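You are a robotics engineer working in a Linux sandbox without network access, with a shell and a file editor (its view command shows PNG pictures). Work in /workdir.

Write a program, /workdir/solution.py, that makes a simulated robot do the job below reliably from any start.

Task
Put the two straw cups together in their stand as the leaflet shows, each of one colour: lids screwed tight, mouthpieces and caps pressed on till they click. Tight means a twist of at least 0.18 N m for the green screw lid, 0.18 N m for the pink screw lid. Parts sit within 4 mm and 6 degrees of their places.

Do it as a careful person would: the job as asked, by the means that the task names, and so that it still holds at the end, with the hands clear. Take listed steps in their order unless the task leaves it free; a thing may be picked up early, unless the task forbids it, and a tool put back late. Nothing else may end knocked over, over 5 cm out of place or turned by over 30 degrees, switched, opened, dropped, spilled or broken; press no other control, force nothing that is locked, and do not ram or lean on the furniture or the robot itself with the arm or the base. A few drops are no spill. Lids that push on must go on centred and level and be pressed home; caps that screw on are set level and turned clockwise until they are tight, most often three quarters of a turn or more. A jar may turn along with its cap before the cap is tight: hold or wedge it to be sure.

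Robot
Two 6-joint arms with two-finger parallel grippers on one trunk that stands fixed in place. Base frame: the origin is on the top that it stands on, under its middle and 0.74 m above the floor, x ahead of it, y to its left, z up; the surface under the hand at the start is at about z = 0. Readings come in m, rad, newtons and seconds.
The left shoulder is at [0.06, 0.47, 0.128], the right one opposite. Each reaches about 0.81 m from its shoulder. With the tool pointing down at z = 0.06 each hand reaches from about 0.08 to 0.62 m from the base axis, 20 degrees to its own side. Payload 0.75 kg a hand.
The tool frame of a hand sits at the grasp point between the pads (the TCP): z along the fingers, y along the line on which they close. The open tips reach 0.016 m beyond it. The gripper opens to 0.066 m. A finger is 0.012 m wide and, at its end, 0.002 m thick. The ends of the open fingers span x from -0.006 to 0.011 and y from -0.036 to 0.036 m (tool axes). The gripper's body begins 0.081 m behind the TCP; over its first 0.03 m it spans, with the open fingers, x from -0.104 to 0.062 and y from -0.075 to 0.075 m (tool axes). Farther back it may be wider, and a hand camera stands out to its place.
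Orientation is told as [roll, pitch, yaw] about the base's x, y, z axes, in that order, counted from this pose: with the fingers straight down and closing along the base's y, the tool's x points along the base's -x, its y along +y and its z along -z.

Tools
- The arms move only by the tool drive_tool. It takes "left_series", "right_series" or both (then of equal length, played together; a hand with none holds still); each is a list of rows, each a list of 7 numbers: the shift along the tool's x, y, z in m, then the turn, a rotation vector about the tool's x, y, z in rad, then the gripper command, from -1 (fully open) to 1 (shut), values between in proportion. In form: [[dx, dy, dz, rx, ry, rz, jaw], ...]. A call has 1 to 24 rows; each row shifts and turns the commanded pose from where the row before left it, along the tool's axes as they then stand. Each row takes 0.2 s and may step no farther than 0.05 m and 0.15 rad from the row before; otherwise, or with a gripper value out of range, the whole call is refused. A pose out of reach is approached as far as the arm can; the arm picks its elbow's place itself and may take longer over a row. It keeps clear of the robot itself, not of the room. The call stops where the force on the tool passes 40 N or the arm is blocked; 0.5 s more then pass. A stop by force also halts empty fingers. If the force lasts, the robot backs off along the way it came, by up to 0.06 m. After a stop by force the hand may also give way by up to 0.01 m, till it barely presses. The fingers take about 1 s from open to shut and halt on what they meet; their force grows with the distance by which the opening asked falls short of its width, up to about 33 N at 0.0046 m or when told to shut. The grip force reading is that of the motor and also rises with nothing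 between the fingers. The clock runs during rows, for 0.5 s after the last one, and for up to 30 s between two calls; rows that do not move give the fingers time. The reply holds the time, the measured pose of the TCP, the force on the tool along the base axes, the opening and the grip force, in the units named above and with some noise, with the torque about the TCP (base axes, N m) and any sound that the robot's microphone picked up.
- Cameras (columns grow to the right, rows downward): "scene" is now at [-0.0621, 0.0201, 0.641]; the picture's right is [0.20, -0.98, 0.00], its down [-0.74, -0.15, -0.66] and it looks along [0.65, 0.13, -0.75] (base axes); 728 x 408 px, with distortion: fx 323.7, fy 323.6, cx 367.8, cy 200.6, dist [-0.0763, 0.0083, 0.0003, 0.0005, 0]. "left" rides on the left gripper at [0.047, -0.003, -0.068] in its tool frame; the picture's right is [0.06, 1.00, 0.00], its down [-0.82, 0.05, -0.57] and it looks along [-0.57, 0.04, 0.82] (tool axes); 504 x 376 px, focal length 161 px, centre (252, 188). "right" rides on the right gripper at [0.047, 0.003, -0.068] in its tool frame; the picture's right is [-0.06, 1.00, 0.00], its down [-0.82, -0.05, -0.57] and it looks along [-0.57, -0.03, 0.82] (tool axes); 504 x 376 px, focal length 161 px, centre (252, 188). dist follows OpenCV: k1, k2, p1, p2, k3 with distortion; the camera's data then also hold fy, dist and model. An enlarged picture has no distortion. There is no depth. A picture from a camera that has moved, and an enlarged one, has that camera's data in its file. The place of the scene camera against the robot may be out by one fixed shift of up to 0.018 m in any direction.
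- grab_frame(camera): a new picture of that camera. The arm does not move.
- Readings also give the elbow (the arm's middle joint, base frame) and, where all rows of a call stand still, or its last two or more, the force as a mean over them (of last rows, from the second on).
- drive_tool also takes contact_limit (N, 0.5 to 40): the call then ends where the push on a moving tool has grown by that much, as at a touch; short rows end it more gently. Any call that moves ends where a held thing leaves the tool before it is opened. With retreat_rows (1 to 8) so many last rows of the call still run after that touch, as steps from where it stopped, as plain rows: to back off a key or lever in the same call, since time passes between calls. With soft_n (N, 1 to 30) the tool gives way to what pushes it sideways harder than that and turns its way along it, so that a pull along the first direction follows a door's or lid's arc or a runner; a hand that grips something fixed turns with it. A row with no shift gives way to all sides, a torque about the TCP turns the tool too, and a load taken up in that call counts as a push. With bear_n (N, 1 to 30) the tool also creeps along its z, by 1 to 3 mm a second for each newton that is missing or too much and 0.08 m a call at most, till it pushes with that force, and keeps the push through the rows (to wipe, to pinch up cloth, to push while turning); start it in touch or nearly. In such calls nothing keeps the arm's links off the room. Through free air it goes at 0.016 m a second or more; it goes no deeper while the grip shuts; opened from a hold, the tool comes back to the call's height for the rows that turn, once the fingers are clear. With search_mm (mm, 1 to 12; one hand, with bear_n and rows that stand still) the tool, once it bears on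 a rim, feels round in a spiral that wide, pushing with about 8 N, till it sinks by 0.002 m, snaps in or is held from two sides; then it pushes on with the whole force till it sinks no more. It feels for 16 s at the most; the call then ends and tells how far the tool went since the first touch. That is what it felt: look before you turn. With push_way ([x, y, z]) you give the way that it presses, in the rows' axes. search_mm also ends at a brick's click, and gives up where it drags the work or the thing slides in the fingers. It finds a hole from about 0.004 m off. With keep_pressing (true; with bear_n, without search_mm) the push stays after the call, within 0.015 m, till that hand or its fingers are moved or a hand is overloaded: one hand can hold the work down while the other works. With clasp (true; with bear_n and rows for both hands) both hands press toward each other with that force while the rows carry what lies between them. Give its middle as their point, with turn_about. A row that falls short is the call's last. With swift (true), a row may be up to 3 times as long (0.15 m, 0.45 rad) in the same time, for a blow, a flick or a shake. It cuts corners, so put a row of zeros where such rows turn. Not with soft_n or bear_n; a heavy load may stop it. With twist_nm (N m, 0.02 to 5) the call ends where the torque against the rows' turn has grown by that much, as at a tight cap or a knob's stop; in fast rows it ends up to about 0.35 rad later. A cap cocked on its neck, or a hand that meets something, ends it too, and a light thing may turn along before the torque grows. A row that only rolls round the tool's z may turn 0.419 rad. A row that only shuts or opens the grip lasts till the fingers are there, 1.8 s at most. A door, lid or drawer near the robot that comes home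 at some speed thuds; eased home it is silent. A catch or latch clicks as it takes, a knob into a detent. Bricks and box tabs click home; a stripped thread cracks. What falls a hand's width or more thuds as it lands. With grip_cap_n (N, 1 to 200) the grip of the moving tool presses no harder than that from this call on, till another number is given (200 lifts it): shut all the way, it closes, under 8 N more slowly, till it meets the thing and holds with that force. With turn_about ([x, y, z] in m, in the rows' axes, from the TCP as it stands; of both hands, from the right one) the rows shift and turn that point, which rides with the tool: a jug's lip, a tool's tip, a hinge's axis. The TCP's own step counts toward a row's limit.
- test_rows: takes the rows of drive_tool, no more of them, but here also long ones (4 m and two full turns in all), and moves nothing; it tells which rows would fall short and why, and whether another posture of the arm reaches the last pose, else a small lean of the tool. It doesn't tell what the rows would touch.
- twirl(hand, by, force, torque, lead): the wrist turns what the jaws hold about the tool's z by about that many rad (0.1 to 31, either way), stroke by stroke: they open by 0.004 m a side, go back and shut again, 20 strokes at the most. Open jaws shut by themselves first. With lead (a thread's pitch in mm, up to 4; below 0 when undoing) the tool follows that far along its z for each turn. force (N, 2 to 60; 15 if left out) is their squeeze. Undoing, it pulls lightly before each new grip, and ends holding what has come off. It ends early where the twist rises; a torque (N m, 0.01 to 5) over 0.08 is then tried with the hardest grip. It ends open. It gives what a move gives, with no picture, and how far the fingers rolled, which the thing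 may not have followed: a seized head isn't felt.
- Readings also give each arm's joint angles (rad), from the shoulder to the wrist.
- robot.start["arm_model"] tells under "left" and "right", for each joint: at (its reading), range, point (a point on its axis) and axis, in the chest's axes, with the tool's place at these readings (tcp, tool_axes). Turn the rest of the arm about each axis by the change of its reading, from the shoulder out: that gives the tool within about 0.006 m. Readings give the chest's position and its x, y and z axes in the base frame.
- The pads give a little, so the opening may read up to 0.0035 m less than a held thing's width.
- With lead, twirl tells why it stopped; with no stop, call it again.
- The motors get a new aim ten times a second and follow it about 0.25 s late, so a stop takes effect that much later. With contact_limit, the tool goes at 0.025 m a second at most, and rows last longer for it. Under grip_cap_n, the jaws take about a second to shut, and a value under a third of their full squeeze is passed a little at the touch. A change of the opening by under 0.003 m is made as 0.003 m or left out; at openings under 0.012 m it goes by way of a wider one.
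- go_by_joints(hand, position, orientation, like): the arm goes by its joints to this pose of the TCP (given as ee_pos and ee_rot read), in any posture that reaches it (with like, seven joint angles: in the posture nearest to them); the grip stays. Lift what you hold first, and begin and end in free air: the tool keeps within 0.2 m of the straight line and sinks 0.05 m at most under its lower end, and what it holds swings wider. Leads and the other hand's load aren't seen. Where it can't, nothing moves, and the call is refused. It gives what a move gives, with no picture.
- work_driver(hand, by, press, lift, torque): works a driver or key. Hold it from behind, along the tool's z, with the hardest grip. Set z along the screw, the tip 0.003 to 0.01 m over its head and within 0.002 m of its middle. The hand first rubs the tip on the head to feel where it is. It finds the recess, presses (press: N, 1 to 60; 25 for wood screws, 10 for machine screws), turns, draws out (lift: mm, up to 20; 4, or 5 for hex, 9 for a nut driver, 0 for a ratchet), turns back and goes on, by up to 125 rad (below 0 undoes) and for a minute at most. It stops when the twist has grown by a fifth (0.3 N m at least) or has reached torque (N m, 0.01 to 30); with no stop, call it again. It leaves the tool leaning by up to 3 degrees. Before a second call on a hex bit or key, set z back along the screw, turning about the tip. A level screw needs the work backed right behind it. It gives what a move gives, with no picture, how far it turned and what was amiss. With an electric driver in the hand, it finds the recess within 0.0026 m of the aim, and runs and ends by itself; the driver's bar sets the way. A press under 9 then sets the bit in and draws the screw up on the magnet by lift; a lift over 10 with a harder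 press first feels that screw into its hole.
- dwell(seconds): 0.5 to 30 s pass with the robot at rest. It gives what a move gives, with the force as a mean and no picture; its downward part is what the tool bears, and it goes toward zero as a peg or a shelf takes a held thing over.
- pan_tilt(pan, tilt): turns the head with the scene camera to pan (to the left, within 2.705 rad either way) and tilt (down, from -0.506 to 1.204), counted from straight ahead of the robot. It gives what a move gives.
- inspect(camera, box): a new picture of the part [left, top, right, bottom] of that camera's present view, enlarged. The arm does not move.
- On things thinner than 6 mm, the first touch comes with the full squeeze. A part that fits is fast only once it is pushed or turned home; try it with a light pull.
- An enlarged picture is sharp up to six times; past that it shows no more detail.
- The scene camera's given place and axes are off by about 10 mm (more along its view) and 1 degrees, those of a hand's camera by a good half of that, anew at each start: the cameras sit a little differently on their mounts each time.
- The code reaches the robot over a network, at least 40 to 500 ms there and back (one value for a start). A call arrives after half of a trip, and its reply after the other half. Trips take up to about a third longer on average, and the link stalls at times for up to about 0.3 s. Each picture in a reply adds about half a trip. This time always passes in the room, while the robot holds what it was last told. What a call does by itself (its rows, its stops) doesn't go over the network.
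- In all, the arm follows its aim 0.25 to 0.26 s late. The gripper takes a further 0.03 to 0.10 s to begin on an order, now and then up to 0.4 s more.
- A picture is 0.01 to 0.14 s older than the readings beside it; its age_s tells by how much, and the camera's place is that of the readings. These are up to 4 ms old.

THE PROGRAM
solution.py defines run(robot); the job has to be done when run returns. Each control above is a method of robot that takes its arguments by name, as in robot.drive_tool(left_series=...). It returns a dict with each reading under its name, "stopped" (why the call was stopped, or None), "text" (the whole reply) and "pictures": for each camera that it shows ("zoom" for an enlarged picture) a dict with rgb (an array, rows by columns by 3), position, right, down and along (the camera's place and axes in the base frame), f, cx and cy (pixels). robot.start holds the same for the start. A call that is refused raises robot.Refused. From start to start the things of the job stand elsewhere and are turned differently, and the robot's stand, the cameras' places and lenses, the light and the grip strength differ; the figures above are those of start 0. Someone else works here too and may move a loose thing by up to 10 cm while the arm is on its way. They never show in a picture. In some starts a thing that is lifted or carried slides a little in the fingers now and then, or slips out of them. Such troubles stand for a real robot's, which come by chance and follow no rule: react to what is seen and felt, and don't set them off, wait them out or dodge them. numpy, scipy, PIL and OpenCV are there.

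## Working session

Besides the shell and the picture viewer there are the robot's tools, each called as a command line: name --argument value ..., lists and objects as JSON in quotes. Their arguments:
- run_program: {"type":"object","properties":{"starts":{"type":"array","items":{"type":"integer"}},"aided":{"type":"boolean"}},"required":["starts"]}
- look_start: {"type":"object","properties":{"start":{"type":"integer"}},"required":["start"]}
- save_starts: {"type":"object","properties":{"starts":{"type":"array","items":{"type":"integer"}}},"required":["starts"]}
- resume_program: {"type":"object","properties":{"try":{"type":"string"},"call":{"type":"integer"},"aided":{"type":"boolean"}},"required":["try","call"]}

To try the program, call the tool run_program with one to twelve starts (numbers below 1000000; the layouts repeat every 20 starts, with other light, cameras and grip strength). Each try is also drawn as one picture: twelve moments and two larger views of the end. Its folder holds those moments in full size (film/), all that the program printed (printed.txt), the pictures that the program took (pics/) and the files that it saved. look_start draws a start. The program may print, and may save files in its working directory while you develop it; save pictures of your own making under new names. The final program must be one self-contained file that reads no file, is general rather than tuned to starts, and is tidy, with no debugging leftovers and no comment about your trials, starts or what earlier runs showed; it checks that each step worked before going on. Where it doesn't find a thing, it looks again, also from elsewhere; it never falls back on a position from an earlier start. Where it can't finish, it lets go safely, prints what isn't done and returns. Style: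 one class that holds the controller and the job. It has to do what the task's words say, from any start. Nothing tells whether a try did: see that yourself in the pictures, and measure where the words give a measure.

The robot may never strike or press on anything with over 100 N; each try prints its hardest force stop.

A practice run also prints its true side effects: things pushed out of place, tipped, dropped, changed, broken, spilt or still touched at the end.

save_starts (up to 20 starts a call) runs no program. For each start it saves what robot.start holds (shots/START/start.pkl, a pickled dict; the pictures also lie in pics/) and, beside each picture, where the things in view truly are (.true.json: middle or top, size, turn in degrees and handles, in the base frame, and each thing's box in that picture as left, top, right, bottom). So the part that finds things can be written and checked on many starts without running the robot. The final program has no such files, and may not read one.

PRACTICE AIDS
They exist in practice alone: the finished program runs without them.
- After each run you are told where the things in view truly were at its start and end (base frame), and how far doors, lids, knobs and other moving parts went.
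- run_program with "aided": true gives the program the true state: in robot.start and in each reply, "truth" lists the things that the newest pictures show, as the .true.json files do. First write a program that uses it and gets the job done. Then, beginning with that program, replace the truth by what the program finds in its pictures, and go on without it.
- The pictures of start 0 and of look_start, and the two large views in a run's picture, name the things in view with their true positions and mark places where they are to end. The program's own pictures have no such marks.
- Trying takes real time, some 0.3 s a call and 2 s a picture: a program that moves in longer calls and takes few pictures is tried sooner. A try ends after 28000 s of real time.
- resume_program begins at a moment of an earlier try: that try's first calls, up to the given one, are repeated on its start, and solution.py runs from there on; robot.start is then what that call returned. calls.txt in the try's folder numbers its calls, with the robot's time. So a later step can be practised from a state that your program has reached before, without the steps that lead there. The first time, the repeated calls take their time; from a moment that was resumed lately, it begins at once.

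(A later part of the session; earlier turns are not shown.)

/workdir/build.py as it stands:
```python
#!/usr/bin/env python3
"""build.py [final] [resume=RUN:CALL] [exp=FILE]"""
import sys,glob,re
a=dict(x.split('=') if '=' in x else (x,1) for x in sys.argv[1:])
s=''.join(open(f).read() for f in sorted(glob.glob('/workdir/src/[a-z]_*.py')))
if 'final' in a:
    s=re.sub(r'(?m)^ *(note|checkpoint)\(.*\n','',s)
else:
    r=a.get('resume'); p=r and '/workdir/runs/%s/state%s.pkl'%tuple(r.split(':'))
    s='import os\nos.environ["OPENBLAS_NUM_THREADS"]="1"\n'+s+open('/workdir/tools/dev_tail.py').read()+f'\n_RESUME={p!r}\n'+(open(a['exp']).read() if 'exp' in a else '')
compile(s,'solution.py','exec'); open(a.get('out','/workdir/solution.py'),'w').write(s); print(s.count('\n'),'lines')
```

```bash
cd /workdir && cat src/e_arm.py src/f_plan.py tools/dev_tail.py tools/dev.py tools/ed.py tools/tr.py
```

```text
# ---------------------------------------------------------------------------- the arms

SIDES = {"left": 1, "right": -1}
UPPER_ARM, FOREARM, HAND, ELBOW_OFFSET = 0.30587, 0.3, 0.1997, 0.196
JOINT_LOW = np.array([-2.6, -1.55, 0.47, -2.75, 0.3, -2.85])
JOINT_HIGH = np.array([2.6, 1.12, 2.88, 2.75, 2.08, 2.85])
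DEAD_BAND = np.array([2.2, 8.0, 3.8, 2.0, 2.0, 2.0]) * 1e-3
DOWN = np.diag([-1.0, 1.0, -1.0])
WIDEST, TIP, PAD = 0.066, 0.0163, np.array([0.0033, 0, 0.01])

FINGER = np.array([(-2.5, -0.5, 17), (9.5, -0.5, 17), (-2.5, 3, 17), (9.5, 3, 17), (-14, -0.5, -55),
                   (-28, 28, -55), (25, -0.5, -43), (25, 27, -40), (34, -0.5, -55), (34, 28, -55)])
FINGERS = [shape(block(FINGER * (1, side, 1)), box((-24, 30), (0, 30 * side), (-75, -55))) for side in (1, -1)]
PALM_BOXES = [((-20, 20), (-75, 75), (-100, -68)), ((-40, 22), (-35, 35), (-160, -82)),
              ((22, 62), (-10, 10), (-95, -68)), ((-112, -40), (-24, 24), (-145, -95))]
PALM = shape(*(box(*spans) for spans in PALM_BOXES), box((-22, 22), (-32, 32), (-220, -160)))
FOREARM_SHAPE = shape(rod((0, 0, -30), (0, 0, 200), 30), rod((0, 0, 200), (0, 0, 320), 40))
UPPER_ARM_SHAPE = shape(box((-75, 25), (-45, 45), (0, 330)))
ARM_FOOT = shape(rod((0, 0, 0), (0, 0, 14), 110), rod((0, 0, 0), (0, 0, 85), 78), rod((0, 0, 0), (0, 0, 165), 62),
                 box((-240, 0), (-55, 55), (0, 80)))


def links(q):
    """Poses of the upper arm, the forearm and the tool, from the shoulder."""
    waist = about(EZ, q[..., 0])
    upper = waist @ about(EY, q[..., 1] + ELBOW_OFFSET)
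    fore = waist @ about(EY, q[..., 1] + q[..., 2]) @ about(EZ, q[..., 3])
    tool = fore @ about(EY, q[..., 4]) @ about(EZ, q[..., 5])
    elbow = upper[..., 2] * UPPER_ARM
    return pose(upper), pose(fore, elbow), pose(tool, elbow + fore[..., 2] * FOREARM + tool[..., 2] * HAND)


def joints_for(T):
    """Joint angles, elbow up, for tool poses given from the shoulder."""
    wrist = T[..., :3, 3] - T[..., :3, 2] * HAND
    cosine = (norm(wrist) ** 2 - UPPER_ARM ** 2 - FOREARM ** 2) / (2 * UPPER_ARM * FOREARM)
    bend = np.arccos(np.clip(cosine, -1, 1))
    waist = np.arctan2(wrist[..., 1], wrist[..., 0])
    lean = (np.arctan2(norm(wrist[..., :2]), wrist[..., 2])
            - np.arctan2(FOREARM * np.sin(bend), UPPER_ARM + FOREARM * np.cos(bend)))
    M = (about(EZ, waist) @ about(EY, lean + bend)).swapaxes(-1, -2) @ T[..., :3, :3]
    return np.stack([waist, lean - ELBOW_OFFSET, bend + ELBOW_OFFSET, np.arctan2(M[..., 1, 2], M[..., 0, 2]),
                     np.arccos(np.clip(M[..., 2, 2], -1, 1)), np.arctan2(M[..., 2, 1], -M[..., 2, 0])], -1)


def joint_room(q):
    return np.minimum(q - JOINT_LOW, JOINT_HIGH - q).min(-1)


def finger_things(arm):
    return [thing("finger", form, arm.pose @ pose(p=EY * side * arm.gap / 2), None, arm)
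            for form, side in zip(FINGERS, (1, -1))]


def arm_things(arm):
    upper, fore, _ = links(arm.q)
    return finger_things(arm) + [thing("palm", PALM, arm.pose, None, arm),
                                 thing("forearm", FOREARM_SHAPE, arm.base @ fore),
                                 thing("upper arm", UPPER_ARM_SHAPE, arm.base @ upper)]


def hand_balls(gap):
    """Rows of x, y, z and radius that fill the hand."""
    balls = []
    for back in (1.3, 4, 7.5, 12, 18, 26, 36, 48, 62):
        radius = 1.1 + 0.21 * back
        low, high = -2 - 0.36 * back + 0.8 * radius, 8.7 + 0.3 * back - 0.8 * radius
        balls += [(x, side * (gap / MM / 2 + radius), TIP / MM - back, radius)
                  for x in np.linspace(low, high, 3) for side in (1, -1)]
    for spans in PALM_BOXES:
        xs, ys, zs = (np.linspace(a + 8, b - 8, 2 + (b - a - 16) // 28) for a, b in spans)
        balls += [(x, y, z, 13) for x in xs for y in ys for z in zs]
    return np.array(balls) * MM


def room_around(arm, q, gap, things, load=None):
    """The least clearance of the hand, the forearm and the load's points in each posture."""
    _, fore, tool = (arm.base @ T for T in links(q))
    balls = hand_balls(gap)
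    if load is not None:
        balls = np.vstack([balls, np.c_[load, np.zeros(len(load))]])
    bone = np.linspace(0.03, FOREARM, 10)[:, None] * EZ
    points = np.concatenate([apply_each(tool, balls[:, :3]), apply_each(fore, bone)], 1)
    room = clearance(points, np.r_[balls[:, 3], np.full(len(bone), 0.042)], things).min(1, initial=1)
    lens = apply_each(inverse(fore) @ tool, balls[(balls[:, 0] < -0.09) & (balls[:, 3] > 0), :3])
    lens[..., 2] = np.maximum(lens[..., 2] - FOREARM, 0)
    return np.minimum(room, norm(lens).min(1) - 0.045)


MODEL_SPREAD = np.r_[np.array([10, 10, 5]) * MM, np.array([0.5, 0.5, 0.01]) * DEG, [5 * MM] * 3, [0.6 * DEG] * 3,
                     np.array([0.8, 0.5, 0.5, 2.5, 2.5, 2.5]) * DEG]


def use_model(arm, model):
    """Sets where the shoulder and the camera truly sit and how the joints' readings err."""
    arm.model, arm.offsets = model, model[12:]
    arm.base = arm.stand = nudged(pose(p=arm.shoulder), model[:3], model[3:6])
    arm.mount = nudged(arm.told_mount, model[6:9], model[9:12])


def calibrate(arm, sightings):
    """Fits the arm's model to (joint readings, true camera pose, weights) sightings."""
    def misses(model):
        use_model(arm, model)
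        cameras = arm.base @ links(readings + arm.offsets)[2] @ arm.mount
        return np.array([weights @ difference(seen, T) for (_, seen, weights), T in zip(sightings, cameras)])

    readings, model, trust = np.array([q for q, _, _ in sightings]), arm.model, 1
    for _ in range(4):
        miss = misses(model)
        rates = np.array([((miss - misses(model + step)) * trust).ravel() / 1e-3
                          for step in np.diag(MODEL_SPREAD) * 1e-3])
        model = model + MODEL_SPREAD * np.linalg.solve(rates @ rates.T + np.eye(len(model)),
                                                       rates @ (miss * trust).ravel() - model / MODEL_SPREAD)
        trust = 1 / np.hypot(1, norm(misses(model)) / 4)[:, None]
    return norm(misses(model))


# ---------------------------------------------------------------------------- planning

def through(*postures):
    """Close joint waypoints from one posture to the next."""
    return np.vstack([np.linspace(a, b, 2 + int(norm((b - a) * (1, 1, 0.8, 0.4, 0.4, 0.25)) / 0.025))
                      for a, b in zip(postures, postures[1:])])


def free_path(arm, goal, things, random):
    """A short way to the goal's joint angles that keeps well clear of the things, or None."""
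    load = apply(arm.hold, arm.load.shape.skin) if arm.load else None
    gap = max(arm.gap, WIDEST * (1 - arm.jaw) / 2)
    ends = room_around(arm, np.array([arm.q, goal]), gap, things, load)

    def is_free(path, wanted):
        tips = links(path)[2][:, :3, 3]
        allowed = np.minimum((ends - 2 * MM + 0.15 * norm(tips[:, None] - tips[[0, -1]])).min(1), wanted)
        return all(np.all(room_around(arm, path[::k], gap, things, load) >= allowed[::k]) for k in (5, 1))

    def raised(q, height):
        T = links(q)[2]
        options = joints_for(pose(T[:3, :3], T[:3, 3] * np.linspace(1, (0.6, 0.6, 1), 9) + EZ * height))
        return options[np.argmax(np.minimum(joint_room(options), 0))]

    routes = [()] + [(raised(arm.q, a), raised(goal, b)) for a in (0, 0.05, 0.1, 0.17) for b in (0, 0.05, 0.1, 0.17)]
    middle = (arm.q + goal) / 2 * (1, 0, 0, 1, 1, 1) + (0, -0.3, 1.6, 0, 0, 0)
    for via in middle + random.normal(size=(24, 6)) * (0.4, 0.3, 0.3, 0.5, 0.3, 0.5):
        routes.append((raised(arm.q, random.uniform(0, 0.12)), via, raised(goal, random.uniform(0, 0.12))))
    paths = sorted((through(arm.q, *route, goal) for route in routes
                    if all(joint_room(q) > -0.05 for q in route)), key=len)
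    return next((path for wanted in (0.028, 0.01) for path in paths if is_free(path, wanted)), None)


def viewing_postures(arm, target, things, random, count=9):
    """Postures with widely differing wrists from which the hand's camera sees the target."""
    x, y, z, heading, tilt, spin = random.uniform((-0.2, -0.05, 0.17, -np.pi, 0, -np.pi),
                                                  (0.08, 0.3, 0.26, np.pi, 1.1, np.pi), (3000, 6)).T
    tools = pose(about(EZ, heading) @ about(EY, tilt) @ about(EZ, spin) @ DOWN, target + np.c_[x, y * arm.sign, z])
    cameras, q = tools @ arm.mount, joints_for(inverse(arm.base) @ tools)
    facing = np.sum(unit(target - cameras[:, :3, 3]) * (tools[:, :3, :3] @ (-0.8, 0, 0.6)), 1)
    q = q[(joint_room(q) > 0.2) & (facing > 0.8) & (np.abs(q[:, 3]) < 1.8)]
    q = q[room_around(arm, q, WIDEST, things + [thing("parts", TABLE, pose(p=EZ * 0.11))]) > 0.029]
    chosen = [q[norm(q - arm.q).argmin()]]
    while len(chosen) < count:
        chosen.append(q[norm((q[:, None] - chosen) * (2, 1, 1, 1, 1.5, 0.6)).min(1).argmax()])
    tour = [chosen.pop(0)]
    while chosen:
        tour.append(chosen.pop(norm(chosen - tour[-1]).argmin()))
    return tour


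# Where a part may be held, in mm: x, z, width, depth of the tips beyond that point; and a cost.
GRIP_SITES = {
    CUP: [(0, 84, 52, 8, 0), (0, 84, 52, 5, 0.3), (0, 58, 58.6, 10, 1.5)],
    RING: [(50, 1, 7, 10, 0), (41.5, 3, 7, 7, 0.4), (41.5, 3, 7, 4.5, 0.8), (56.3, -17, 7, 7, 1)],
    STRAW: [(0, 103, 10, 11, 0), (0, 104, 10, 6, 0.4)],
    LID: [(0, 23, 37.8, 3, 0), (0, 24.5, 37.8, 3, 0.6), (0, 12, 59.6, 6, 0.8)],
    MOUTHPIECE: [(0, 11, 17, 7, 0), (0, 11, 17, 5, 0.2), (0, 11, 17, 3.5, 0.7)],
    CAP: [(0, 30, 44.4, 11, 0), (0, 34, 44.4, 6, 0.4)],
}
BACK_OFF = 0.05


@cache
def grips_for(kind):
    """Poses of the tool on a part at which only the pads touch it."""
    grips, part = [], [thing(kind, SHAPES[kind], pose())]
    for x, z, width, bite, cost in GRIP_SITES[kind]:
        rolls = np.arange(-75, 76, 15) if x == 41.5 else [0]
        roll, pitch, flip = np.reshape(np.meshgrid(rolls, np.arange(-170, 181, 10), [0, 180] if x else [0]), (3, -1))
        tools = (pose(about(EX, roll * DEG) @ about(EY, pitch * DEG) @ DOWN @ about(EZ, flip * DEG), (x * MM, 0, z * MM))
                 @ pose(p=(-PAD[0], 0, bite * MM - TIP)))
        gap = min((width + 13) * MM, WIDEST)
        balls = np.vstack([hand_balls((width + 2.5) * MM), hand_balls(gap)])
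        free = clearance(apply_each(tools, balls[:, :3]), balls[:, 3], part).min(1) > 0.3 * MM
        grips += [Record(tool=T, width=width * MM, gap=gap, cost=cost) for T in tools[free]]
    return grips


def approaches(arm, kind, T, grips, things, rise, eye=None):
    """For each grip, the cost and the best tool pose for taking a part from pose T or leaving it there.

    The part is also raised by rise, and the hand keeps out of the sight of eye if it can.
    """
    count = 2 if kind == RING else 36 if len(grips) == 1 else 24
    level = swing(EZ, T[:3, 2]) @ about(EZ, np.arctan2(T[1, 2], T[0, 2]))
    spun = pose((T[:3, :3] if kind == RING else level) @ about(EZ, np.arange(count) * 2 * np.pi / count), T[:3, 3])
    tools = spun @ np.array([grip.tool for grip in grips])[:, None]
    q = joints_for(inverse(arm.stand) @ np.stack([tools, tools @ pose(p=-EZ * BACK_OFF), pose(p=EZ * rise) @ tools]))
    room, gaps = joint_room(q).min(0), np.array([grip.gap for grip in grips])
    possible = (room > 0) & (np.abs(q - q[0]).max((0, -1)) < 0.8) & (tools[..., 2, 2] < 0.2)
    space = np.zeros(room.shape)
    for gap in np.unique(gaps):
        chosen = possible & (gaps == gap)[:, None]
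        space[chosen] = 1
        for stage in q:
            space[chosen] = np.minimum(space[chosen], room_around(arm, stage[chosen], gap, things))
            chosen &= space > 2.5 * MM
    cost = (0.4 * np.arccos(np.clip(-tools[..., 2, 2], -1, 1)) ** 2 + 1.5 * np.clip(1 - room / 0.3, 0, 1) ** 2
            + 2 * np.clip(1 - space / 0.008, 0, 1) ** 2 + 0.02 * norm(q[0, ..., 3::2]) ** 2)
    if eye is not None:
        palm = (tools @ (-0.02, 0, -0.11, 1))[..., :3] - T[:3, 3]
        cost += np.clip(1.2 - norm(np.cross(palm, unit(eye - T[:3, 3]))) / 0.08, 0, 0.7)
    cost[space <= 2.5 * MM] = np.inf
    return cost.min(1), tools[np.arange(len(grips)), cost.argmin(1)]




# ============================================================================ development wrapper
import os as _os, pickle as _pickle, time as _time, traceback as _traceback
np.set_printoptions(precision=2, suppress=True, linewidth=200)
cv2.setNumThreads(1)
_D = Record(log=None, text=None, calls=0, shots=0, time=0, job=None)


def _fmt(a):
    if isinstance(a, (float, np.floating)): return f"{a:.2f}"
    if isinstance(a, (list, tuple)): return "(" + " ".join(map(_fmt, a)) + ")"
    return str(a)


def overlay(view, matched, others=[], scale=2, spacing=6):
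    im = (view.layers[..., 2::-1] ** 2 - 4).clip(0, 255); im = (255 * (im / 255) ** .75).astype(np.uint8)
    im = cv2.resize(im, None, fx=scale, fy=scale, interpolation=cv2.INTER_CUBIC)
    e = expected_edges(view, matched, others, spacing)
    for p, b in zip(e.pixel, e.border):
        cv2.circle(im, tuple(np.round(((p + .5) * scale - .5) * 16).astype(int)), 14, (0, 255, 255) if b else (255, 255, 0), -1, cv2.LINE_AA, 4)
    return im


def note(tag, *args):
    if args and hasattr(args[0], "layers"):
        _D.shots += 1
        if _D.text: cv2.imwrite(f"o{_D.shots:03d}_{tag}.jpg", overlay(*args, scale=1 if args[0].size[0] > 600 else 1.5), [1, 85])
        args = (f"o{_D.shots:03d}",)
        return
    print(f"[{_D.calls} o{_D.shots}]", tag, *map(_fmt, args), file=_D.text, flush=True)


def checkpoint(job):
    if _D.text:
        _pickle.dump({k: v for k, v in vars(job).items() if k != "robot"}, open(f"state{_D.calls}.pkl", "wb"))
    note("checkpoint", _D.time)


def _refresh(job):
    fresh = StrawCupJob(job.robot)
    for part, new in zip(job.parts + job.arms, fresh.parts + fresh.arms):
        for k, v in vars(new).items(): vars(part).setdefault(k, v)
    for part in job.parts: part.shape = SHAPES[part.kind]
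    for t in job.fixtures + job.room + job.frame + [job.table]: t.squash = 0


class _Logged:
    def __init__(self, robot, start):
        self._robot, self.start, self.Refused = robot, start, robot.Refused
        self._keep("start", {}, start)

    def _keep(self, name, args, reply):
        r = dict(reply)
        r["pictures"] = {c: {**p, "rgb": cv2.imencode(".png", p["rgb"])[1]} for c, p in reply["pictures"].items()}
        _pickle.dump((name, args, r), _D.log); _D.log.flush()

    def __getattr__(self, name):
        def call(**args):
            reply = getattr(self._robot, name)(**args)
            _D.calls += 1; _D.time = reply.get("time", _D.time)
            self._keep(name, args, reply)
            if reply.get("stopped"): note("STOPPED", reply["stopped"])
            for k in reply:
                if "sound" in k or "hear" in k: note("SOUND", k, reply[k])
            return reply
        return call


def run(robot):
    _D.log, _D.text = open("log.pkl", "wb"), open("notes.txt", "w")
    try:
        if robot.start["time"] > 1 and _RESUME:
            start = _pickle.load(open(_os.path.dirname(_RESUME) + "/log.pkl", "rb"))[2]
            for p in start["pictures"].values(): p["rgb"] = cv2.imdecode(p["rgb"], 1)
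            job = StrawCupJob(_Logged(robot, start))
            vars(job).update(_pickle.load(open(_RESUME, "rb")))
            _D.calls = int(_os.path.basename(_RESUME)[5:-4])
            _refresh(job)
            job.prepare = lambda: None
        else:
            job = StrawCupJob(_Logged(robot, robot.start))
        (_experiment if "_experiment" in globals() else StrawCupJob.run)(job)
    except Exception:
        note("CRASH", _traceback.format_exc()); print(_traceback.format_exc()[-100:])
    note("cpu", _time.process_time(), "sim", _D.time)
import sys,glob,pickle,time,os,json
os.environ.setdefault('OPENBLAS_NUM_THREADS','1')
sys.path[:0]=['/workdir/tools']
from mont import mont
for f in sorted(glob.glob('/workdir/src/[a-z]_*.py'))+['/workdir/tools/dev_tail.py']: exec(compile(open(f).read(),f,'exec'))
U=np.repeat([MM,DEG],3)
def load(run):
    out=[]; f=open(glob.glob(f'/workdir/runs/{run}/log.pkl')[0],'rb')
    while True:
        try: out.append(pickle.load(f))
        except Exception: return out
def dec(r): return {**r,'pictures':{c:{**p,'rgb':cv2.imdecode(p['rgb'],1)} for c,p in r['pictures'].items()}}
class Replay:
    """Plays a log back; skips ahead to the next call of the asked name."""
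    Refused=KeyError
    def __init__(s,run,at=0): s.L=load(run); s.start=dec(s.L[0][2]); s.i=at
    def __getattr__(s,name):
        def call(**k):
            s.i+=1
            while s.L[s.i][0]!=name: s.i+=1
            _D.calls=s.i; return dec(s.L[s.i][2])
        return call
def restore(run,call,first=0):
    job=StrawCupJob(Replay(run,call-first)); vars(job).update(pickle.load(open(f'/workdir/runs/{run}/state{call}.pkl','rb')))
    _refresh(job)
    return job
class Fake:
    """Ideal arms without pictures."""
    Refused=KeyError
    def __init__(s,start):
        s.start=start; s.r=dict(start); s.n=0
    def drive_tool(s,**k):
        from scipy.spatial.transform import Rotation as Ro
        for h in SIDES:
            rows=k.get(h+'_series')
            if not rows: continue
            assert len(rows)<=24
            T=pose(Ro.from_euler('xyz',s.r[h+'_ee_rot']).as_matrix()@DOWN,s.r[h+'_ee_pos'])
            for r in rows:
                assert norm(r[:3])<=.05 and norm(r[3:6])<=.15,r
                T=T@pose(rot(r[3:6]),r[:3])
            s.n+=len(rows)*.2+.7
            s.r={**s.r,h+'_ee_pos':T[:3,3],h+'_ee_rot':Ro.from_matrix(T[:3,:3]@DOWN).as_euler('xyz'),h+'_finger_gap':.033*(1-r[6]),'stopped':None}
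        return s.r
import re,glob
def sub(old,new,count=1):
    hits=[p for p in glob.glob('/workdir/src/*.py')+['/workdir/tools/dev_tail.py'] if old in open(p).read()]
    n=sum(open(p).read().count(old) for p in hits)
    assert n and (n==count or count==0),(n,old)
    for p in hits:
        s=open(p).read(); open(p,'w').write(s.replace(old,new))
def put(name,new):
    """Replace def/method `name` (indent taken from name) by new text ('' removes)."""
    ind=re.match(' *',name).group(); pat=re.compile(r'(?m)^(@cache\n)?'+ind+'def '+name.strip()+r'\(.*\n(?:(?:'+ind+r' +.*)?\n)*')
    hits=[p for p in glob.glob('/workdir/src/*.py') if pat.search(open(p).read())]; assert len(hits)==1,(name,hits)
    s=open(hits[0]).read(); m=pat.search(s); tail=m.group()[len(m.group().rstrip('\n')):]
    open(hits[0],'w').write(s[:m.start()]+(new.strip('\n')+tail if new else '')+s[m.end():])
def show(*names):
    for name in names:
        for p in sorted(glob.glob('/workdir/src/*.py')):
            for m in re.finditer(r'(?m)^( *)def '+name+r'\(.*\n(?:(?:\1 +.*)?\n)*',open(p).read()): print(m.group().rstrip()+'\n')
if __name__=='__main__':
    import sys; show(*sys.argv[1:])
from dev import *
"""tr.py RUN NAME SIDE FROM TO: truth of a part beside the tool readings"""
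run,name,side,a,b=sys.argv[1:6]
first=int(open(f'/workdir/runs/{run}/notes.txt').read().split()[0][1:]) if load(run)[0][2]['time']>1 else 0
for i,(n,k,r) in enumerate(load(run),first):
    if int(a)<=i<=int(b) and 'time' in r:
        t=[t for t in r.get('truth',[]) if t['name'] in name.split(',')]
        x,y,z=r[side+'_ee_rot']; T=pose(about(EZ,z)@about(EY,y)@about(EX,x)@DOWN,r[side+'_ee_pos'])
        print(i,r['time'],(T[:3,3]/MM).round(1),'%.0f'%(180-tilt_of(T)/DEG),'gap %.1f'%(r[side+'_finger_gap']/MM),r[side+'_grasp_force'],*[f"{(np.array(t['centre'])/MM).round()} y{t['yaw']:.0f} t{t['tilt']} {(apply(inverse(T),t['centre'])/MM).round()}" for t in t])
```

```bash
cd /workdir && cat src/c_vision.py src/d_find.py
```

```text
# ---------------------------------------------------------------------------- vision

def camera_pose(picture):
    u, _, vt = np.linalg.svd(np.c_[picture["right"], picture["down"], picture["along"]])
    return pose(u @ vt, picture["position"])


def colour_maps(image):
    """How green and how pink each pixel is, from 0 to 1; wood and greys are neither."""
    logs = cv2.log(image + 10)
    red, blue = logs[..., 0] - logs[..., 1], logs[..., 2] - logs[..., 1]
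    magenta = 0.85 * red + 0.52 * blue
    green = np.minimum(-magenta - 0.12, 1.5 * (-red - 0.02)) / 0.16
    pink = np.minimum(magenta - 0.12, blue + 0.30) / 0.12
    return np.clip(np.dstack([green, pink]), 0, 1)


def view_of(picture, body, mount=None):
    """A picture whose camera sits at mount on body, a record with a pose."""
    image = cv2.GaussianBlur(picture["rgb"].astype(np.float32), (0, 0), 0.8)
    return Record(layers=np.dstack([np.sqrt(image + 4), colour_maps(image)]), f=picture["f"],
                  centre=np.array([picture["cx"], picture["cy"]]) - 0.5,
                  size=np.array(image.shape[1::-1]), body=body,
                  mount=pose() if mount is None else mount)


def eye_of(view):
    return view.body.pose @ view.mount


def project(view, points):
    """Pixels and depths of points."""
    local = apply(inverse(eye_of(view)), points)
    depth = local[..., 2:]
    return view.centre + view.f * local[..., :2] / np.maximum(depth, 5 * MM), depth[..., 0]


def rays(view, pixels):
    flat = (np.asarray(pixels, float) - view.centre) / view.f
    return unit(np.concatenate([flat, np.ones_like(flat[..., :1])], -1)) @ eye_of(view)[:3, :3].T


def on_level(view, pixels, height):
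    """Where the rays through the pixels meet a level plane."""
    eye, ray = eye_of(view)[:3, 3], rays(view, pixels)
    return eye + ray * ((height - eye[2]) / np.minimum(ray[..., 2:], -1e-3))


def hit_cones(cones, eye, ray):
    axis, (r0, z0, r1, z1) = cones[:, 3:6], cones[:, 6:10].T
    start = eye - cones[:, :3]
    height = np.sum(start * axis, 1)
    start = start - height[:, None] * axis
    slope = (r1 - r0) / (z1 - z0)
    radius = r0 + slope * (height - z0)
    climb = ray @ axis.T
    a = 1 - climb ** 2 * (1 + slope ** 2) + 1e-15
    b = ray @ start.T - climb * (slope * radius)
    square = b * b - a * (np.sum(start ** 2, 1) - radius ** 2)
    t = (-b - np.sqrt(np.abs(square)) * np.sign(z1 - z0)) / a
    share = (height - z0 + t * climb) / (z1 - z0)
    t[(square < 0) | (np.abs(share - 0.5) > 0.5) | (t < 0)] = np.inf
    k = t.argmin(1)
    t = t[np.arange(len(ray)), k]
    point = eye + ray * np.minimum(t, 9)[:, None] - cones[k, :3]
    outward = unit(point - np.sum(point * axis[k], 1)[:, None] * axis[k])
    return t, outward * cones[k, 10:11] + axis[k] * cones[k, 11:12]


def hit_block(planes, eye, ray):
    rate = ray @ planes[:, :3].T + 1e-15
    t = -(planes[:, :3] @ eye + planes[:, 3]) / rate
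    entry = np.where(rate < 0, t, -np.inf)
    first = entry.max(1)
    met = (first < np.where(rate > 0, t, np.inf).min(1)) & (first > 0)
    return np.where(met, first, np.inf), planes[entry.argmax(1), :3]


def cast(things, eye, ray):
    """Distance, index of the thing (-1 for none) and surface normal where each ray first hits."""
    distance, index, normal = np.full(len(ray), np.inf), np.full(len(ray), -1), np.zeros_like(ray)
    for i, item in enumerate(things):
        form, R = item.shape, item.pose[:3, :3]
        middle = apply(item.pose, form.centre) - eye
        beyond = middle @ middle - form.radius ** 2
        near = np.flatnonzero(ray @ middle > (np.sqrt(beyond) if beyond > 0 else -9))
        if not len(near):
            continue
        back = inverse(squashed(item))
        aim = ray[near] @ back[:3, :3].T
        local = apply(back, eye), unit(aim)
        hits = [hit_block(b.planes, *local) for b in form.blocks]
        if len(form.cones):
            hits.append(hit_cones(form.cones, *local))
        for t, facing in hits:
            t /= norm(aim)
            closer = t < distance[near]
            k = near[closer]
            distance[k], index[k], normal[k] = t[closer], i, facing[closer] @ R.T
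    return distance, index, normal


def spread(counts):
    """Item numbers and evenly spaced shares for so many samples of each item."""
    counts = np.asarray(counts, int)
    item = np.repeat(np.arange(len(counts)), counts)
    return item, (np.arange(len(item)) - (np.cumsum(counts) - counts)[item] + 0.5) / counts[item]


def contour(item, view, spacing):
    """Rows of point, tangent, outward direction and silhouette flag along a thing's edges."""
    form, T = item.shape, squashed(item)
    eye = apply(inverse(T), eye_of(view)[:3, 3])
    step = max(spacing * norm(form.centre - eye) / view.f, 0.8 * MM)
    rows = []

    def creases(points, tangents, first, second):
        sight = eye - points
        front = np.sum(first * sight, 1) > 0, np.sum(second * sight, 1) > 0
        outline = front[0] != front[1]
        keep = outline | front[0] & (np.sum(first * second, 1) < 0.8)
        rows.append(np.c_[points, tangents, unit(first + second), outline][keep])

    if len(form.cones):
        k, share = spread(np.clip(2 * np.pi * form.circles[:, 9] / step, 6, 90))
        c, angle = form.circles[k], 2 * np.pi * share[:, None]
        axis = c[:, 3:6]
        out = c[:, 6:9] * np.cos(angle) + np.cross(axis, c[:, 6:9]) * np.sin(angle)
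        creases(c[:, :3] + out * c[:, 9:10] + axis * c[:, 10:11], np.cross(axis, out),
                out * c[:, 11:12] + axis * c[:, 12:13], out * c[:, 13:14] + axis * c[:, 14:15])
        k, share = spread(np.minimum(norm(form.cones[:, 8:10] - form.cones[:, 6:8]) / step + 0.5, 30))
        c = form.cones[k]
        axis, offset = c[:, 3:6], eye - c[:, :3]
        height = np.sum(offset * axis, 1)
        offset = offset - height[:, None] * axis
        cosine = (c[:, 10] * c[:, 6] + c[:, 11] * (c[:, 7] - height)) / (c[:, 10] * norm(offset) + 1e-12)
        keep, cosine = (np.abs(cosine) < 1) & (c[:, 10] > 0), np.clip(cosine, -1, 1)[:, None]
        run = c[:, 8:10] - c[:, 6:8]
        at = c[:, 6:8] + run * share[:, None]
        for side in (1, -1):
            out = unit(offset) * cosine + np.cross(axis, unit(offset)) * side * np.sqrt(1 - cosine ** 2)
            rows.append(np.c_[c[:, :3] + out * at[:, :1] + axis * at[:, 1:],
                              unit(out * run[:, :1] + axis * run[:, 1:]),
                              out * c[:, 10:11] + axis * c[:, 11:12], keep][keep])
    for solid in form.blocks:
        k, share = spread(np.clip(norm(solid.edges[:, 3:6] - solid.edges[:, :3]) / step, 1, 60))
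        e = solid.edges[k]
        creases(e[:, :3] + (e[:, 3:6] - e[:, :3]) * share[:, None], unit(e[:, 3:6] - e[:, :3]),
                e[:, 6:9], e[:, 9:12])
    rows = np.vstack(rows)
    return np.c_[apply(T, rows[:, :3]), rows[:, 3:6] @ T[:3, :3].T, rows[:, 6:9] @ T[:3, :3].T, rows[:, 9]]


def expected_edges(view, matched, others, spacing):
    """The points on the matched things where the picture should show an edge."""
    rows = np.vstack([np.c_[c, np.full(len(c), i)]
                      for i, c in enumerate(contour(item, view, spacing) for item in matched)])
    pixel, depth = project(view, rows[:, :3])
    inside = (depth > 0.02) & np.all((pixel > 4) & (pixel < view.size - 5), 1)
    rows, pixel = rows[inside], pixel[inside]
    everything, eye = matched + others, eye_of(view)[:3, 3]
    sight = rows[:, :3] + rows[:, 6:9] * 0.05 * MM - eye
    visible = cast(everything, eye, unit(sight))[0] > norm(sight) - 1.5 * MM
    rows, pixel = rows[visible], pixel[visible]
    across = unit(project(view, rows[:, :3] + rows[:, 3:6] * 1e-4)[0] - pixel)[:, ::-1] * (1, -1)
    outward = project(view, rows[:, :3] + rows[:, 6:9] * 1e-4)[0] - pixel
    across *= np.where(np.sum(across * outward, 1) < 0, -1, 1)[:, None]
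    beside = pixel + across * np.array([-2.2, -0.4, 0.4, 2.5])[:, None, None]
    _, index, normal = cast(everything, eye, rays(view, beside.reshape(-1, 2)))
    index, normal = index.reshape(4, -1), normal.reshape(4, -1, 3)
    palette = list(COLOURS) + ["wood", "white", "black", None]
    codes = np.array([palette.index(t.colour) for t in everything] + [len(palette)])
    owner = rows[:, 10].astype(int)
    own = codes[index] == codes[owner]
    clear = np.all(codes[index] != palette.index(None), 0)
    border = own[0] & own[1] & ~own[2] & ~own[3] & (rows[:, 9] > 0)
    alike = np.sum(normal[:-1] * normal[1:], -1) > 0.8
    shading = own.all(0) & alike[0] & alike[2] & ~alike[1]
    keep = clear & (border | shading)
    hue = np.where(border & (codes[owner] < len(COLOURS)), codes[owner], -1)
    return Record(point=rows[keep, :3], pixel=pixel[keep], across=across[keep], owner=owner[keep],
                  hue=hue[keep], border=border[keep])


def sample(layers, pixels):
    pixels = pixels.astype(np.float32)
    return cv2.remap(layers, pixels[..., 0], pixels[..., 1], cv2.INTER_LINEAR,
                     borderMode=cv2.BORDER_REPLICATE)


def seen_edges(view, edges, reach):
    """Up to three offsets across each expected edge at which the picture has one (inf for none)."""
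    if not len(edges.pixel):
        return np.zeros((0, 3))
    steps = np.arange(-reach - 3, reach + 4)
    line = edges.pixel[:, None] + edges.across[:, None] * steps[:, None]
    along = edges.across[:, None, ::-1] * (1.5, -1.5)
    strip = sum(sample(view.layers, line + k * along) for k in (-1, 0, 1)) / 3
    coloured = edges.hue[:, None] >= 0
    change = strip[:, 3:-1, :3] - strip[:, 1:-3, :3]
    slope = np.hypot(norm(change), 3 * coloured * (change @ (0.85, -1.37, 0.52)))
    tint = strip[np.arange(len(strip)), :, 3 + np.maximum(edges.hue, 0)]
    drop = (tint[:, :-4] - tint[:, 4:])[:, 1:-1]
    before, here, after = slope[:, :-2], slope[:, 1:-1], slope[:, 2:]
    peak = (here >= before) & (here > after) & np.where(coloured, drop > 0.2, here > 0.3)
    strength = np.where(peak, np.where(coloured, drop * here, here), 0)
    offset = steps[3:-3] + (before - after) / (2 * (before - 2 * here + after) - 1e-9)
    best = np.argsort(-strength, 1)[:, :3]
    strength = np.take_along_axis(strength, best, 1)
    return np.where(strength > 0.3 * strength[:, :1], np.take_along_axis(offset, best, 1), np.inf)


def edge_rates(view, edges, matched, bodies):
    """How far each edge moves across itself, in pixels, as the bodies shift, turn and are squashed."""
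    eye = eye_of(view)
    local = apply(inverse(eye), edges.point)
    slant = -np.sum(edges.across * local[:, :2], 1) / local[:, 2]
    push = np.c_[edges.across, slant] @ eye[:3, :3].T * (view.f / local[:, 2:])
    columns = [np.zeros((len(push), 0))]
    for body in bodies:
        rides = np.array([item is body or item.carrier is body for item in matched], float)
        sign = rides[edges.owner] - (view.body is body)
        hand = (getattr(body, "carrier", None) or body).pose
        pinch = (hand[:3, 3] - edges.point) @ hand[:3, 1] * (push @ hand[:3, 1])
        columns.append(np.c_[push, np.cross(edges.point - body.pose[:3, 3], push), pinch] * sign[:, None])
    return np.hstack(columns), norm(push)


def nearest(offsets, expected):
    return offsets[np.arange(len(offsets)), np.abs(offsets - expected[:, None]).argmin(1)]


def stiffness(shift, turn, squash=1e-7):
    """Information matrix for a pose known to so many mm and degrees along the base axes."""
    return np.diag(1 / np.r_[np.broadcast_to(shift, 3) * MM, np.broadcast_to(turn, 3) * DEG, squash] ** 2)


def pinched(item, doubt):
    """Information matrix for a held part, which can slide and pivot between the pads."""
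    hand, change = item.carrier.pose, np.eye(7)
    change[:3, :3] = change[3:6, 3:6] = hand[:3, :3].T
    change[:3, 3:6] = hand[:3, :3].T @ np.cross(np.eye(3), item.pose[:3, 3] - apply(hand, PAD))
    return change.T @ stiffness(doubt * np.array([1, 0.4, 1]), doubt * np.array([0.8, 2, 0.8]),
                                doubt * JOINTS[item.kind].give) @ change


def fit(sights, free, reaches=(10, 5, 3), spacing=7):
    """Moves the free bodies till the matched things' edges lie on those of the pictures.

    sights lists (view, matched things, other things); free lists (body, prior information).
    Each matched thing gets a match record that tells how much of its outline and its inner edges
    was found. Returns the covariance of the free poses.
    """
    bodies, size = [body for body, _ in free], 7 * len(free)
    prior, total = block_diag(*(information for _, information in free)), np.zeros(size)
    things = list({id(t): t for _, matched, others in sights for t in matched + others}.values())
    for reach in reaches:
        parts = []
        for view, matched, others in sights:
            edges = expected_edges(view, matched, others, spacing)
            rates, scale = edge_rates(view, edges, matched, bodies)
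            crowd = np.maximum(np.bincount(edges.owner, minlength=1)[edges.owner] / 40, 1)
            parts.append((rates, seen_edges(view, edges, reach), np.hypot(0.4, scale * 0.1 * MM),
                          np.where(edges.hue >= 0, 1, 0.5) / crowd, edges.border,
                          np.array([id(t) for t in matched])[edges.owner]))
        rates, offsets, noise, trust, border, owner = (np.concatenate(p) for p in zip(*parts))
        step = np.zeros(size)
        for width in np.geomspace(reach / 2, max(reach / 6, 1), 6):
            target = np.clip(nearest(offsets, rates @ step), -1e3, 1e3)
            miss = (target - rates @ step) / np.maximum(width, 2 * noise)
            weighted = rates.T * (trust / (1 + miss ** 2) ** 2 / np.maximum(noise, width / 3) ** 2)
            information = prior + weighted @ rates
            step = np.linalg.solve(information, weighted @ target - prior @ total)
        total += step
        moves = {}
        for (body, stiff), change in zip(free, step.reshape(-1, 7)):
            moves[id(body)] = nudged(body.pose, change[:3], change[3:6]) @ inverse(body.pose)
            body.pose = moves[id(body)] @ body.pose
            if stiff[6, 6] < 1e12:
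                body.squash = np.clip(body.squash + change[6], 0, 0.4)
        for item in things:
            if id(item.carrier) in moves:
                item.pose = moves[id(item.carrier)] @ item.pose
    found = np.abs(nearest(offsets, rates @ step) - rates @ step) < 3.2 * noise
    for item in (t for _, matched, _ in sights for t in matched):
        outer, inner = (owner == id(item)) & border, (owner == id(item)) & ~border
        item.match = Record(outline=found[outer].sum() / max(outer.sum(), 1), outer=outer.sum(),
                            detail=found[inner].sum() / max(inner.sum(), 1), inner=inner.sum(),
                            share=found[outer | inner].sum() / max((outer | inner).sum(), 1),
                            count=found[outer | inner].sum())
    return inverse(information)


def best_shift(view, matched, others, reach):
    """The shift in pixels that best lays the things' coloured outlines on the picture's."""
    edges = expected_edges(view, matched, others, 6)
    keep = np.flatnonzero(edges.hue >= 0)
    keep = keep[::1 + len(keep) // 300]
    if not len(keep):
        return np.zeros(2)
    steps = np.linspace(-reach, reach, 31)
    shifts = np.stack(np.meshgrid(steps, steps), -1).reshape(-1, 2)
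    score = -0.08 * len(keep) * norm(shifts / reach) ** 2
    for hue in np.unique(edges.hue[keep]):
        k = keep[edges.hue[keep] == hue]
        tint = cv2.GaussianBlur(view.layers[..., 3 + hue], (0, 0), reach / 18)
        for side in (1, -1):
            spots = edges.pixel[k] - side * edges.across[k] * reach / 14
            score += side * sample(tint, spots[:, None] + shifts).sum(0)
    return shifts[score.argmax()]




# ---------------------------------------------------------------------------- finding things

def mosaic(pictures, f=780.0):
    """Joins enlarged pictures from one camera pose to one large picture."""
    centres = [np.array([p["cx"], p["cy"]]) for p in pictures]
    low = np.min([-c / p["f"] for c, p in zip(centres, pictures)], 0)
    high = np.max([(p["rgb"].shape[1::-1] - c) / p["f"] for c, p in zip(centres, pictures)], 0)
    size, centre = tuple(((high - low) * f / 2).astype(int) * 2), -low * f
    total = np.zeros(size[::-1] + (4,), np.float32)
    for own_centre, picture in zip(centres, pictures):
        scale = f / picture["f"]
        ramps = [np.minimum(np.arange(n), np.arange(n)[::-1]).clip(0, 20) for n in picture["rgb"].shape[:2]]
        weight = np.outer(*ramps).astype(np.float32)[..., None]
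        total += cv2.warpAffine(np.dstack([picture["rgb"] * weight, weight]),
                                np.c_[np.eye(2) * scale, centre - 0.5 - scale * (own_centre - 0.5)], size)
    return dict(pictures[0], rgb=total[..., :3] / (total[..., 3:] + 1e-6), f=f, cx=centre[0], cy=centre[1])


def find_stand(view):
    """The rough pose of the board under the stand, and the colours of the left and right socket."""
    cell = 3 * MM
    xs, ys = np.arange(0.1, 0.6, cell), np.arange(-0.45, 0.45, cell)
    spots = np.stack(np.broadcast_arrays(xs[:, None], ys, 0.03), -1)
    above = sample(view.layers, project(view, spots)[0])
    tint, light = above[..., 3:].max(-1), np.log(above[..., :3].min(-1))
    grid = np.stack(np.mgrid[-25:26, -48:49, 0:1], -1)[:, :, 0] * cell
    options = []
    for yaw in np.arange(-20, 21, 4) * DEG:
        x, y, _ = np.moveaxis(np.abs(grid @ about(EZ, yaw)), -1, 0) / MM
        radius = np.hypot(x, y - 68)
        socket = np.abs(radius - 31) < 4
        plate, around = (x < 36) & (y < 110) & (np.abs(radius - 31) > 12), (x > 58) | (y > 122)
        score = sum(cv2.filter2D(layer, -1, np.float32(plus / plus.sum() - minus / minus.sum()))
                    for layer, plus, minus in ((tint, socket, plate), (light, plate, around)))
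        i, j = np.unravel_index(score.argmax(), score.shape)
        options.append((score[i, j], yaw, i, j))
    score, yaw, i, j = max(options)
    if score < 0.4:
        return None, None
    green = above[max(i - 14, 0):i + 15, :, 3] - above[max(i - 14, 0):i + 15, :, 4]
    green_left = green[:, j:j + 36].sum() > green[:, max(j - 36, 0):j].sum()
    return pose(about(EZ, yaw), (xs[i], ys[j], 0)), COLOURS[::1 if green_left else -1]


def find_leaflet(view, board):
    """The pose of the bright sheet that leans back behind the board."""
    border = np.array([(0, y, 0, 0, 0, 1) for y in np.linspace(-0.2, 0.2, 30)]
                      + [(0, 0.21 * side, z, 0, -side, 0) for side in (1, -1) for z in np.linspace(0, 0.15, 20)])
    x, y, yaw = np.mgrid[0.12:0.26:0.003, -0.09:0.09:0.003, -0.1:0.11:0.025].reshape(3, -1)
    poses = board.pose @ pose(about(EZ, yaw) @ about(EY, 28 * DEG), np.c_[x, y, 0 * x])
    light = np.log(view.layers[..., :3].sum(-1))
    inside, outside = (sample(light, project(view, apply_each(poses, border[:, :3] + border[:, 3:] * step))[0])
                       for step in (3 * MM, -3 * MM))
    return poses[np.clip(inside - outside, -0.1, 0.1).sum(1).argmax()]


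def silhouette(view, form, T, margin=0):
    """The pixels that a shape covers at half the picture's size: a mask and its top left corner."""
    pixels, depth = project(view, apply(T, form.points))
    pixels = np.clip((pixels - 0.5) / 2, -300, view.size / 2 + 300)
    corner = np.floor(pixels.min(0)).astype(int) - margin - 1
    size = np.ceil(pixels.max(0)).astype(int) + margin + 2 - corner
    mask = np.zeros(size[::-1] * 2, np.uint8)
    if depth.max() > 0.02:
        for piece in np.split(np.int32(((pixels - corner) * 2 + 0.5) * 16), form.splits):
            cv2.fillConvexPoly(mask, cv2.convexHull(piece), 255, shift=4)
    return cv2.resize(mask, tuple(size), interpolation=cv2.INTER_AREA) / np.float32(255), corner


def window(image, corner, size):
    """A part of an image, with zeros where it lies outside."""
    return cv2.warpAffine(image, np.c_[np.eye(2), -np.asarray(corner)], tuple(map(int, size)),
                          flags=cv2.INTER_NEAREST)


def covered(view, things):
    size = view.size // 2
    total = np.zeros(size[::-1], np.float32)
    for item in things:
        mask, corner = silhouette(view, item.shape, item.pose)
        total = np.maximum(total, window(mask, -corner, size))
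    return total


def evidence(view, colour, known):
    """For each pixel: 1 if it has the colour, -1 if not, 0 where a thing could be hidden."""
    tints = cv2.resize(view.layers[..., 3:], tuple(view.size // 2), interpolation=cv2.INTER_AREA)
    own, other = tints[..., COLOURS.index(colour)], tints[..., 1 - COLOURS.index(colour)]
    grow = np.ones((3, 3), np.uint8)
    alike = cv2.dilate(covered(view, [item for item in known if item.colour == colour]), grow)
    screens = covered(view, [item for item in known if item.colour is None or "post" in item.name])
    return (own - (1 - own) * (1 - cv2.dilate(np.maximum(other, screens), grow))) * (1 - alike)


def resting_poses(kind):
    """The ways in which a part can lie on a level top, with its middle over the origin."""
    form, poses = SHAPES[kind], []
    for tilt in RESTING_TILTS[kind]:
        count = (36 if kind == STRAW else 24) if tilt % 180 else 12 if kind == RING else 1
        for yaw in np.arange(count) * (10 if kind == STRAW else 15) * DEG:
            R = about(EZ, yaw) @ about(EX, tilt * DEG)
            poses.append(pose(R, np.r_[-(R @ form.centre)[:2], -(form.points @ R[2]).min()]))
    return poses


def alike_poses(a, b, shift=0.015, turn=35 * DEG):
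    crossed = a.kind == RING and abs(a.pose[:3, 0] @ b.pose[:3, 0]) < np.cos(turn)
    return (norm(middle_of(a) - middle_of(b)) < shift and a.pose[:3, 2] @ b.pose[:3, 2] > np.cos(turn)
            and not crossed)


def placed(part, T):
    return Record(**{**vars(part), "pose": T, "carrier": None, "squash": 0})


def set_down(view, item, supports):
    """Slides a thing along the line of sight till it rests on the supports; False if it can't."""
    slides = np.arange(-30, 24)[:, None] * 1.5 * MM * unit(middle_of(item) - eye_of(view)[:3, 3])
    gaps = clearance(apply(item.pose, item.shape.skin) + slides[:, None], 0, supports).min(1)
    best = np.argmin(np.abs(gaps) + 0.1 * norm(slides))
    item.pose = nudged(item.pose, slides[best])
    return abs(gaps[best]) < 5 * MM


def guesses(view, parts, weights, ignored):
    """Poses at which the parts' silhouettes cover the patches of their colour."""
    seen = np.uint8(weights > 0.3)
    count, labels, boxes, _ = cv2.connectedComponentsWithStats(cv2.dilate(seen & ~ignored, np.ones((5, 5))))
    areas, tint = np.bincount(labels[seen > 0], minlength=count), np.maximum(weights, 0)
    found = []
    for part in parts:
        form, options, attitudes = part.shape, [], resting_poses(part.kind)
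        for area, (left, top, width, height, _) in zip(areas[1:], boxes[1:]):
            spot, local = np.array([2 * left + width, 2 * top + height]), []
            for T in attitudes if area > 25 else []:
                level = apply(T, form.centre)[2] + 5 * MM
                middle = on_level(view, spot, level)
                scale = view.f / project(view, middle)[1] / 2
                if norm(middle[:2]) > 0.95 or area < 0.05 * (form.radius * scale) ** 2:
                    break
                mask, corner = silhouette(view, form, nudged(T, middle - apply(T, form.centre)), 3)
                size = np.array(mask.shape[::-1])
                start = np.array([left, top]) - size * 3 // 4
                span = np.array([width, height]) + size * 3 // 2
                band = cv2.dilate(mask, np.ones((7, 7))) - mask
                score = (cv2.matchTemplate(window(weights, start, span), mask, cv2.TM_CCORR)
                         - cv2.matchTemplate(window(tint, start, span), band, cv2.TM_CCORR))
                _, best, _, at = cv2.minMaxLoc(score)
                middle = on_level(view, spot + 2 * (start + at - corner), level)
                local.append((best, best / mask.sum(), placed(part, nudged(T, middle - apply(T, form.centre)))))
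            kept = []
            for _, quality, guess in sorted(local, key=lambda option: -option[0]):
                if quality > 0.15 and len(kept) < 5 and not any(alike_poses(guess, other) for other in kept):
                    kept.append(guess)
                    options.append((quality - 0.04 * len(kept), guess))
        found += [guess for _, guess in sorted(options, key=lambda option: -option[0])[:12]]
    return found


def near_in(view, item, things):
    """The things that may touch or cover the item in the picture."""
    eye = eye_of(view)[:3, 3]
    sight = np.array([middle_of(t) for t in [item] + things]) - eye
    spread_of = np.arcsin(np.minimum([t.shape.radius for t in [item] + things] / norm(sight), 1))
    apart = np.arccos(np.clip(unit(sight) @ unit(sight[0]), -1, 1))
    return [t for t, close in zip(things, (apart < spread_of + spread_of[0] + 0.03)[1:]) if close]


def judge(view, item, weights):
    """Notes how well the picture bears out a fitted thing."""
    item.mask, item.corner = silhouette(view, item.shape, item.pose)
    votes, match = window(weights, item.corner, item.mask.shape[::-1]) * item.mask, item.match
    item.area = max(item.mask.sum(), 1)
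    item.seen, item.missed = votes.clip(0).sum() / item.area, -votes.clip(None, 0).sum() / item.area
    item.claim = votes.clip(0)
    item.worth = ((item.seen - 1.5 * item.missed) * item.area
                  + 8 * (match.outline - 0.5) * match.outer + 8 * (match.detail - 0.4) * match.inner)
    item.sure = (item.seen > 0.55 and item.missed < 0.1 and match.outline > 0.78 and match.count > 15
                 and (match.detail - 0.5) * match.inner > -3)


def locate(view, parts, known, supports, leaflet):
    """Placed copies of parts of one colour that together explain the picture best."""
    weights = evidence(view, parts[0].colour, known)
    printed = covered(view, [thing("print", PRINT, leaflet.pose)]) > 0
    options = {part.name: [] for part in parts}
    before = [placed(part, part.pose) for part in parts if part.pose is not None]
    for guess in before + guesses(view, parts, weights, printed):
        sight = (view, [guess], near_in(view, guess, known))
        fit([sight], [(guess, stiffness(6, (5, 5, 12)))], (9, 6, 4), 5)
        if set_down(view, guess, supports) and not behind(leaflet, guess):
            fit([sight], [(guess, stiffness(1.5, (2, 2, 4)))], (4, 3), 5)
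            judge(view, guess, weights)
            if guess.seen > 0.2 and guess.missed < 0.3 and guess.worth > 0.15 * guess.area:
                options[guess.name].append(guess)
    options = [[None] + sorted(found, key=lambda g: -g.worth / g.area)[:8] for found in options.values()]
    total = np.zeros([len(found) for found in options], np.float32)
    for i, first in enumerate(options):
        np.moveaxis(total, i, -1)[...] += [0 if a is None else a.worth - 0.1 * a.area for a in first]
        for j, second in enumerate(options[:i]):
            np.moveaxis(total, (i, j), (-2, -1))[...] -= [[conflict(a, b) for b in second] for a in first]
    return [found[k] for found, k in zip(options, np.unravel_index(total.argmax(), total.shape)) if k]


def behind(leaflet, item):
    x, y, _ = apply(inverse(leaflet.pose), middle_of(item))
    return x > 0 and abs(y) < 0.21


def conflict(a, b):
    """What two guesses lose by claiming the same pixels or the same space."""
    if a is None or b is None or norm(middle_of(a) - middle_of(b)) > 0.25:
        return 0
    shared = np.minimum(a.claim, window(b.claim, a.corner - b.corner, a.claim.shape[::-1])).sum()
    depth = -min(clearance(apply(p.pose, p.shape.skin), 0, [q]).min() for p, q in ((a, b), (b, a))) if shared else 0
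    return shared + min(a.area, b.area) * np.clip(depth / (6 * MM) - 0.7, 0, 2)
```

```bash
cd /workdir && ls runs/015_start1 | grep -v jpg; sed -n '296,304p' runs/015_start1/calls.txt | cut -c1-150; grep -n checkpoint runs/015_start1/notes.txt; ./build.py resume=015_start1:300; df -h /workdir | tail -1
```

```text
calls.txt
film
film.png
log.pkl
notes.txt
pics
printed.txt
solution.py
state100.pkl
state104.pkl
state164.pkl
state168.pkl
state245.pkl
state249.pkl
state296.pkl
state300.pkl
state50.pkl
296 393.7 s inspect
297 395.3 s drive_tool
298 397.4 s drive_tool
299 397.6 s inspect
300 397.9 s inspect
301 403.0 s drive_tool
302 403.1 s inspect
303 403.4 s inspect
304 403.7 s inspect
15:[50 o1] checkpoint 122.60
67:[100 o14] checkpoint 174.50
71:[104 o16] checkpoint 178.70
132:[164 o29] checkpoint 245.40
136:[168 o31] checkpoint 249.50
215:[245 o50] checkpoint 335.40
219:[249 o52] checkpoint 339.60
267:[296 o65] checkpoint 393.20
271:[300 o67] checkpoint 397.40
1601 lines
/dev/vda        252G  2.4G   79G   3% /
```

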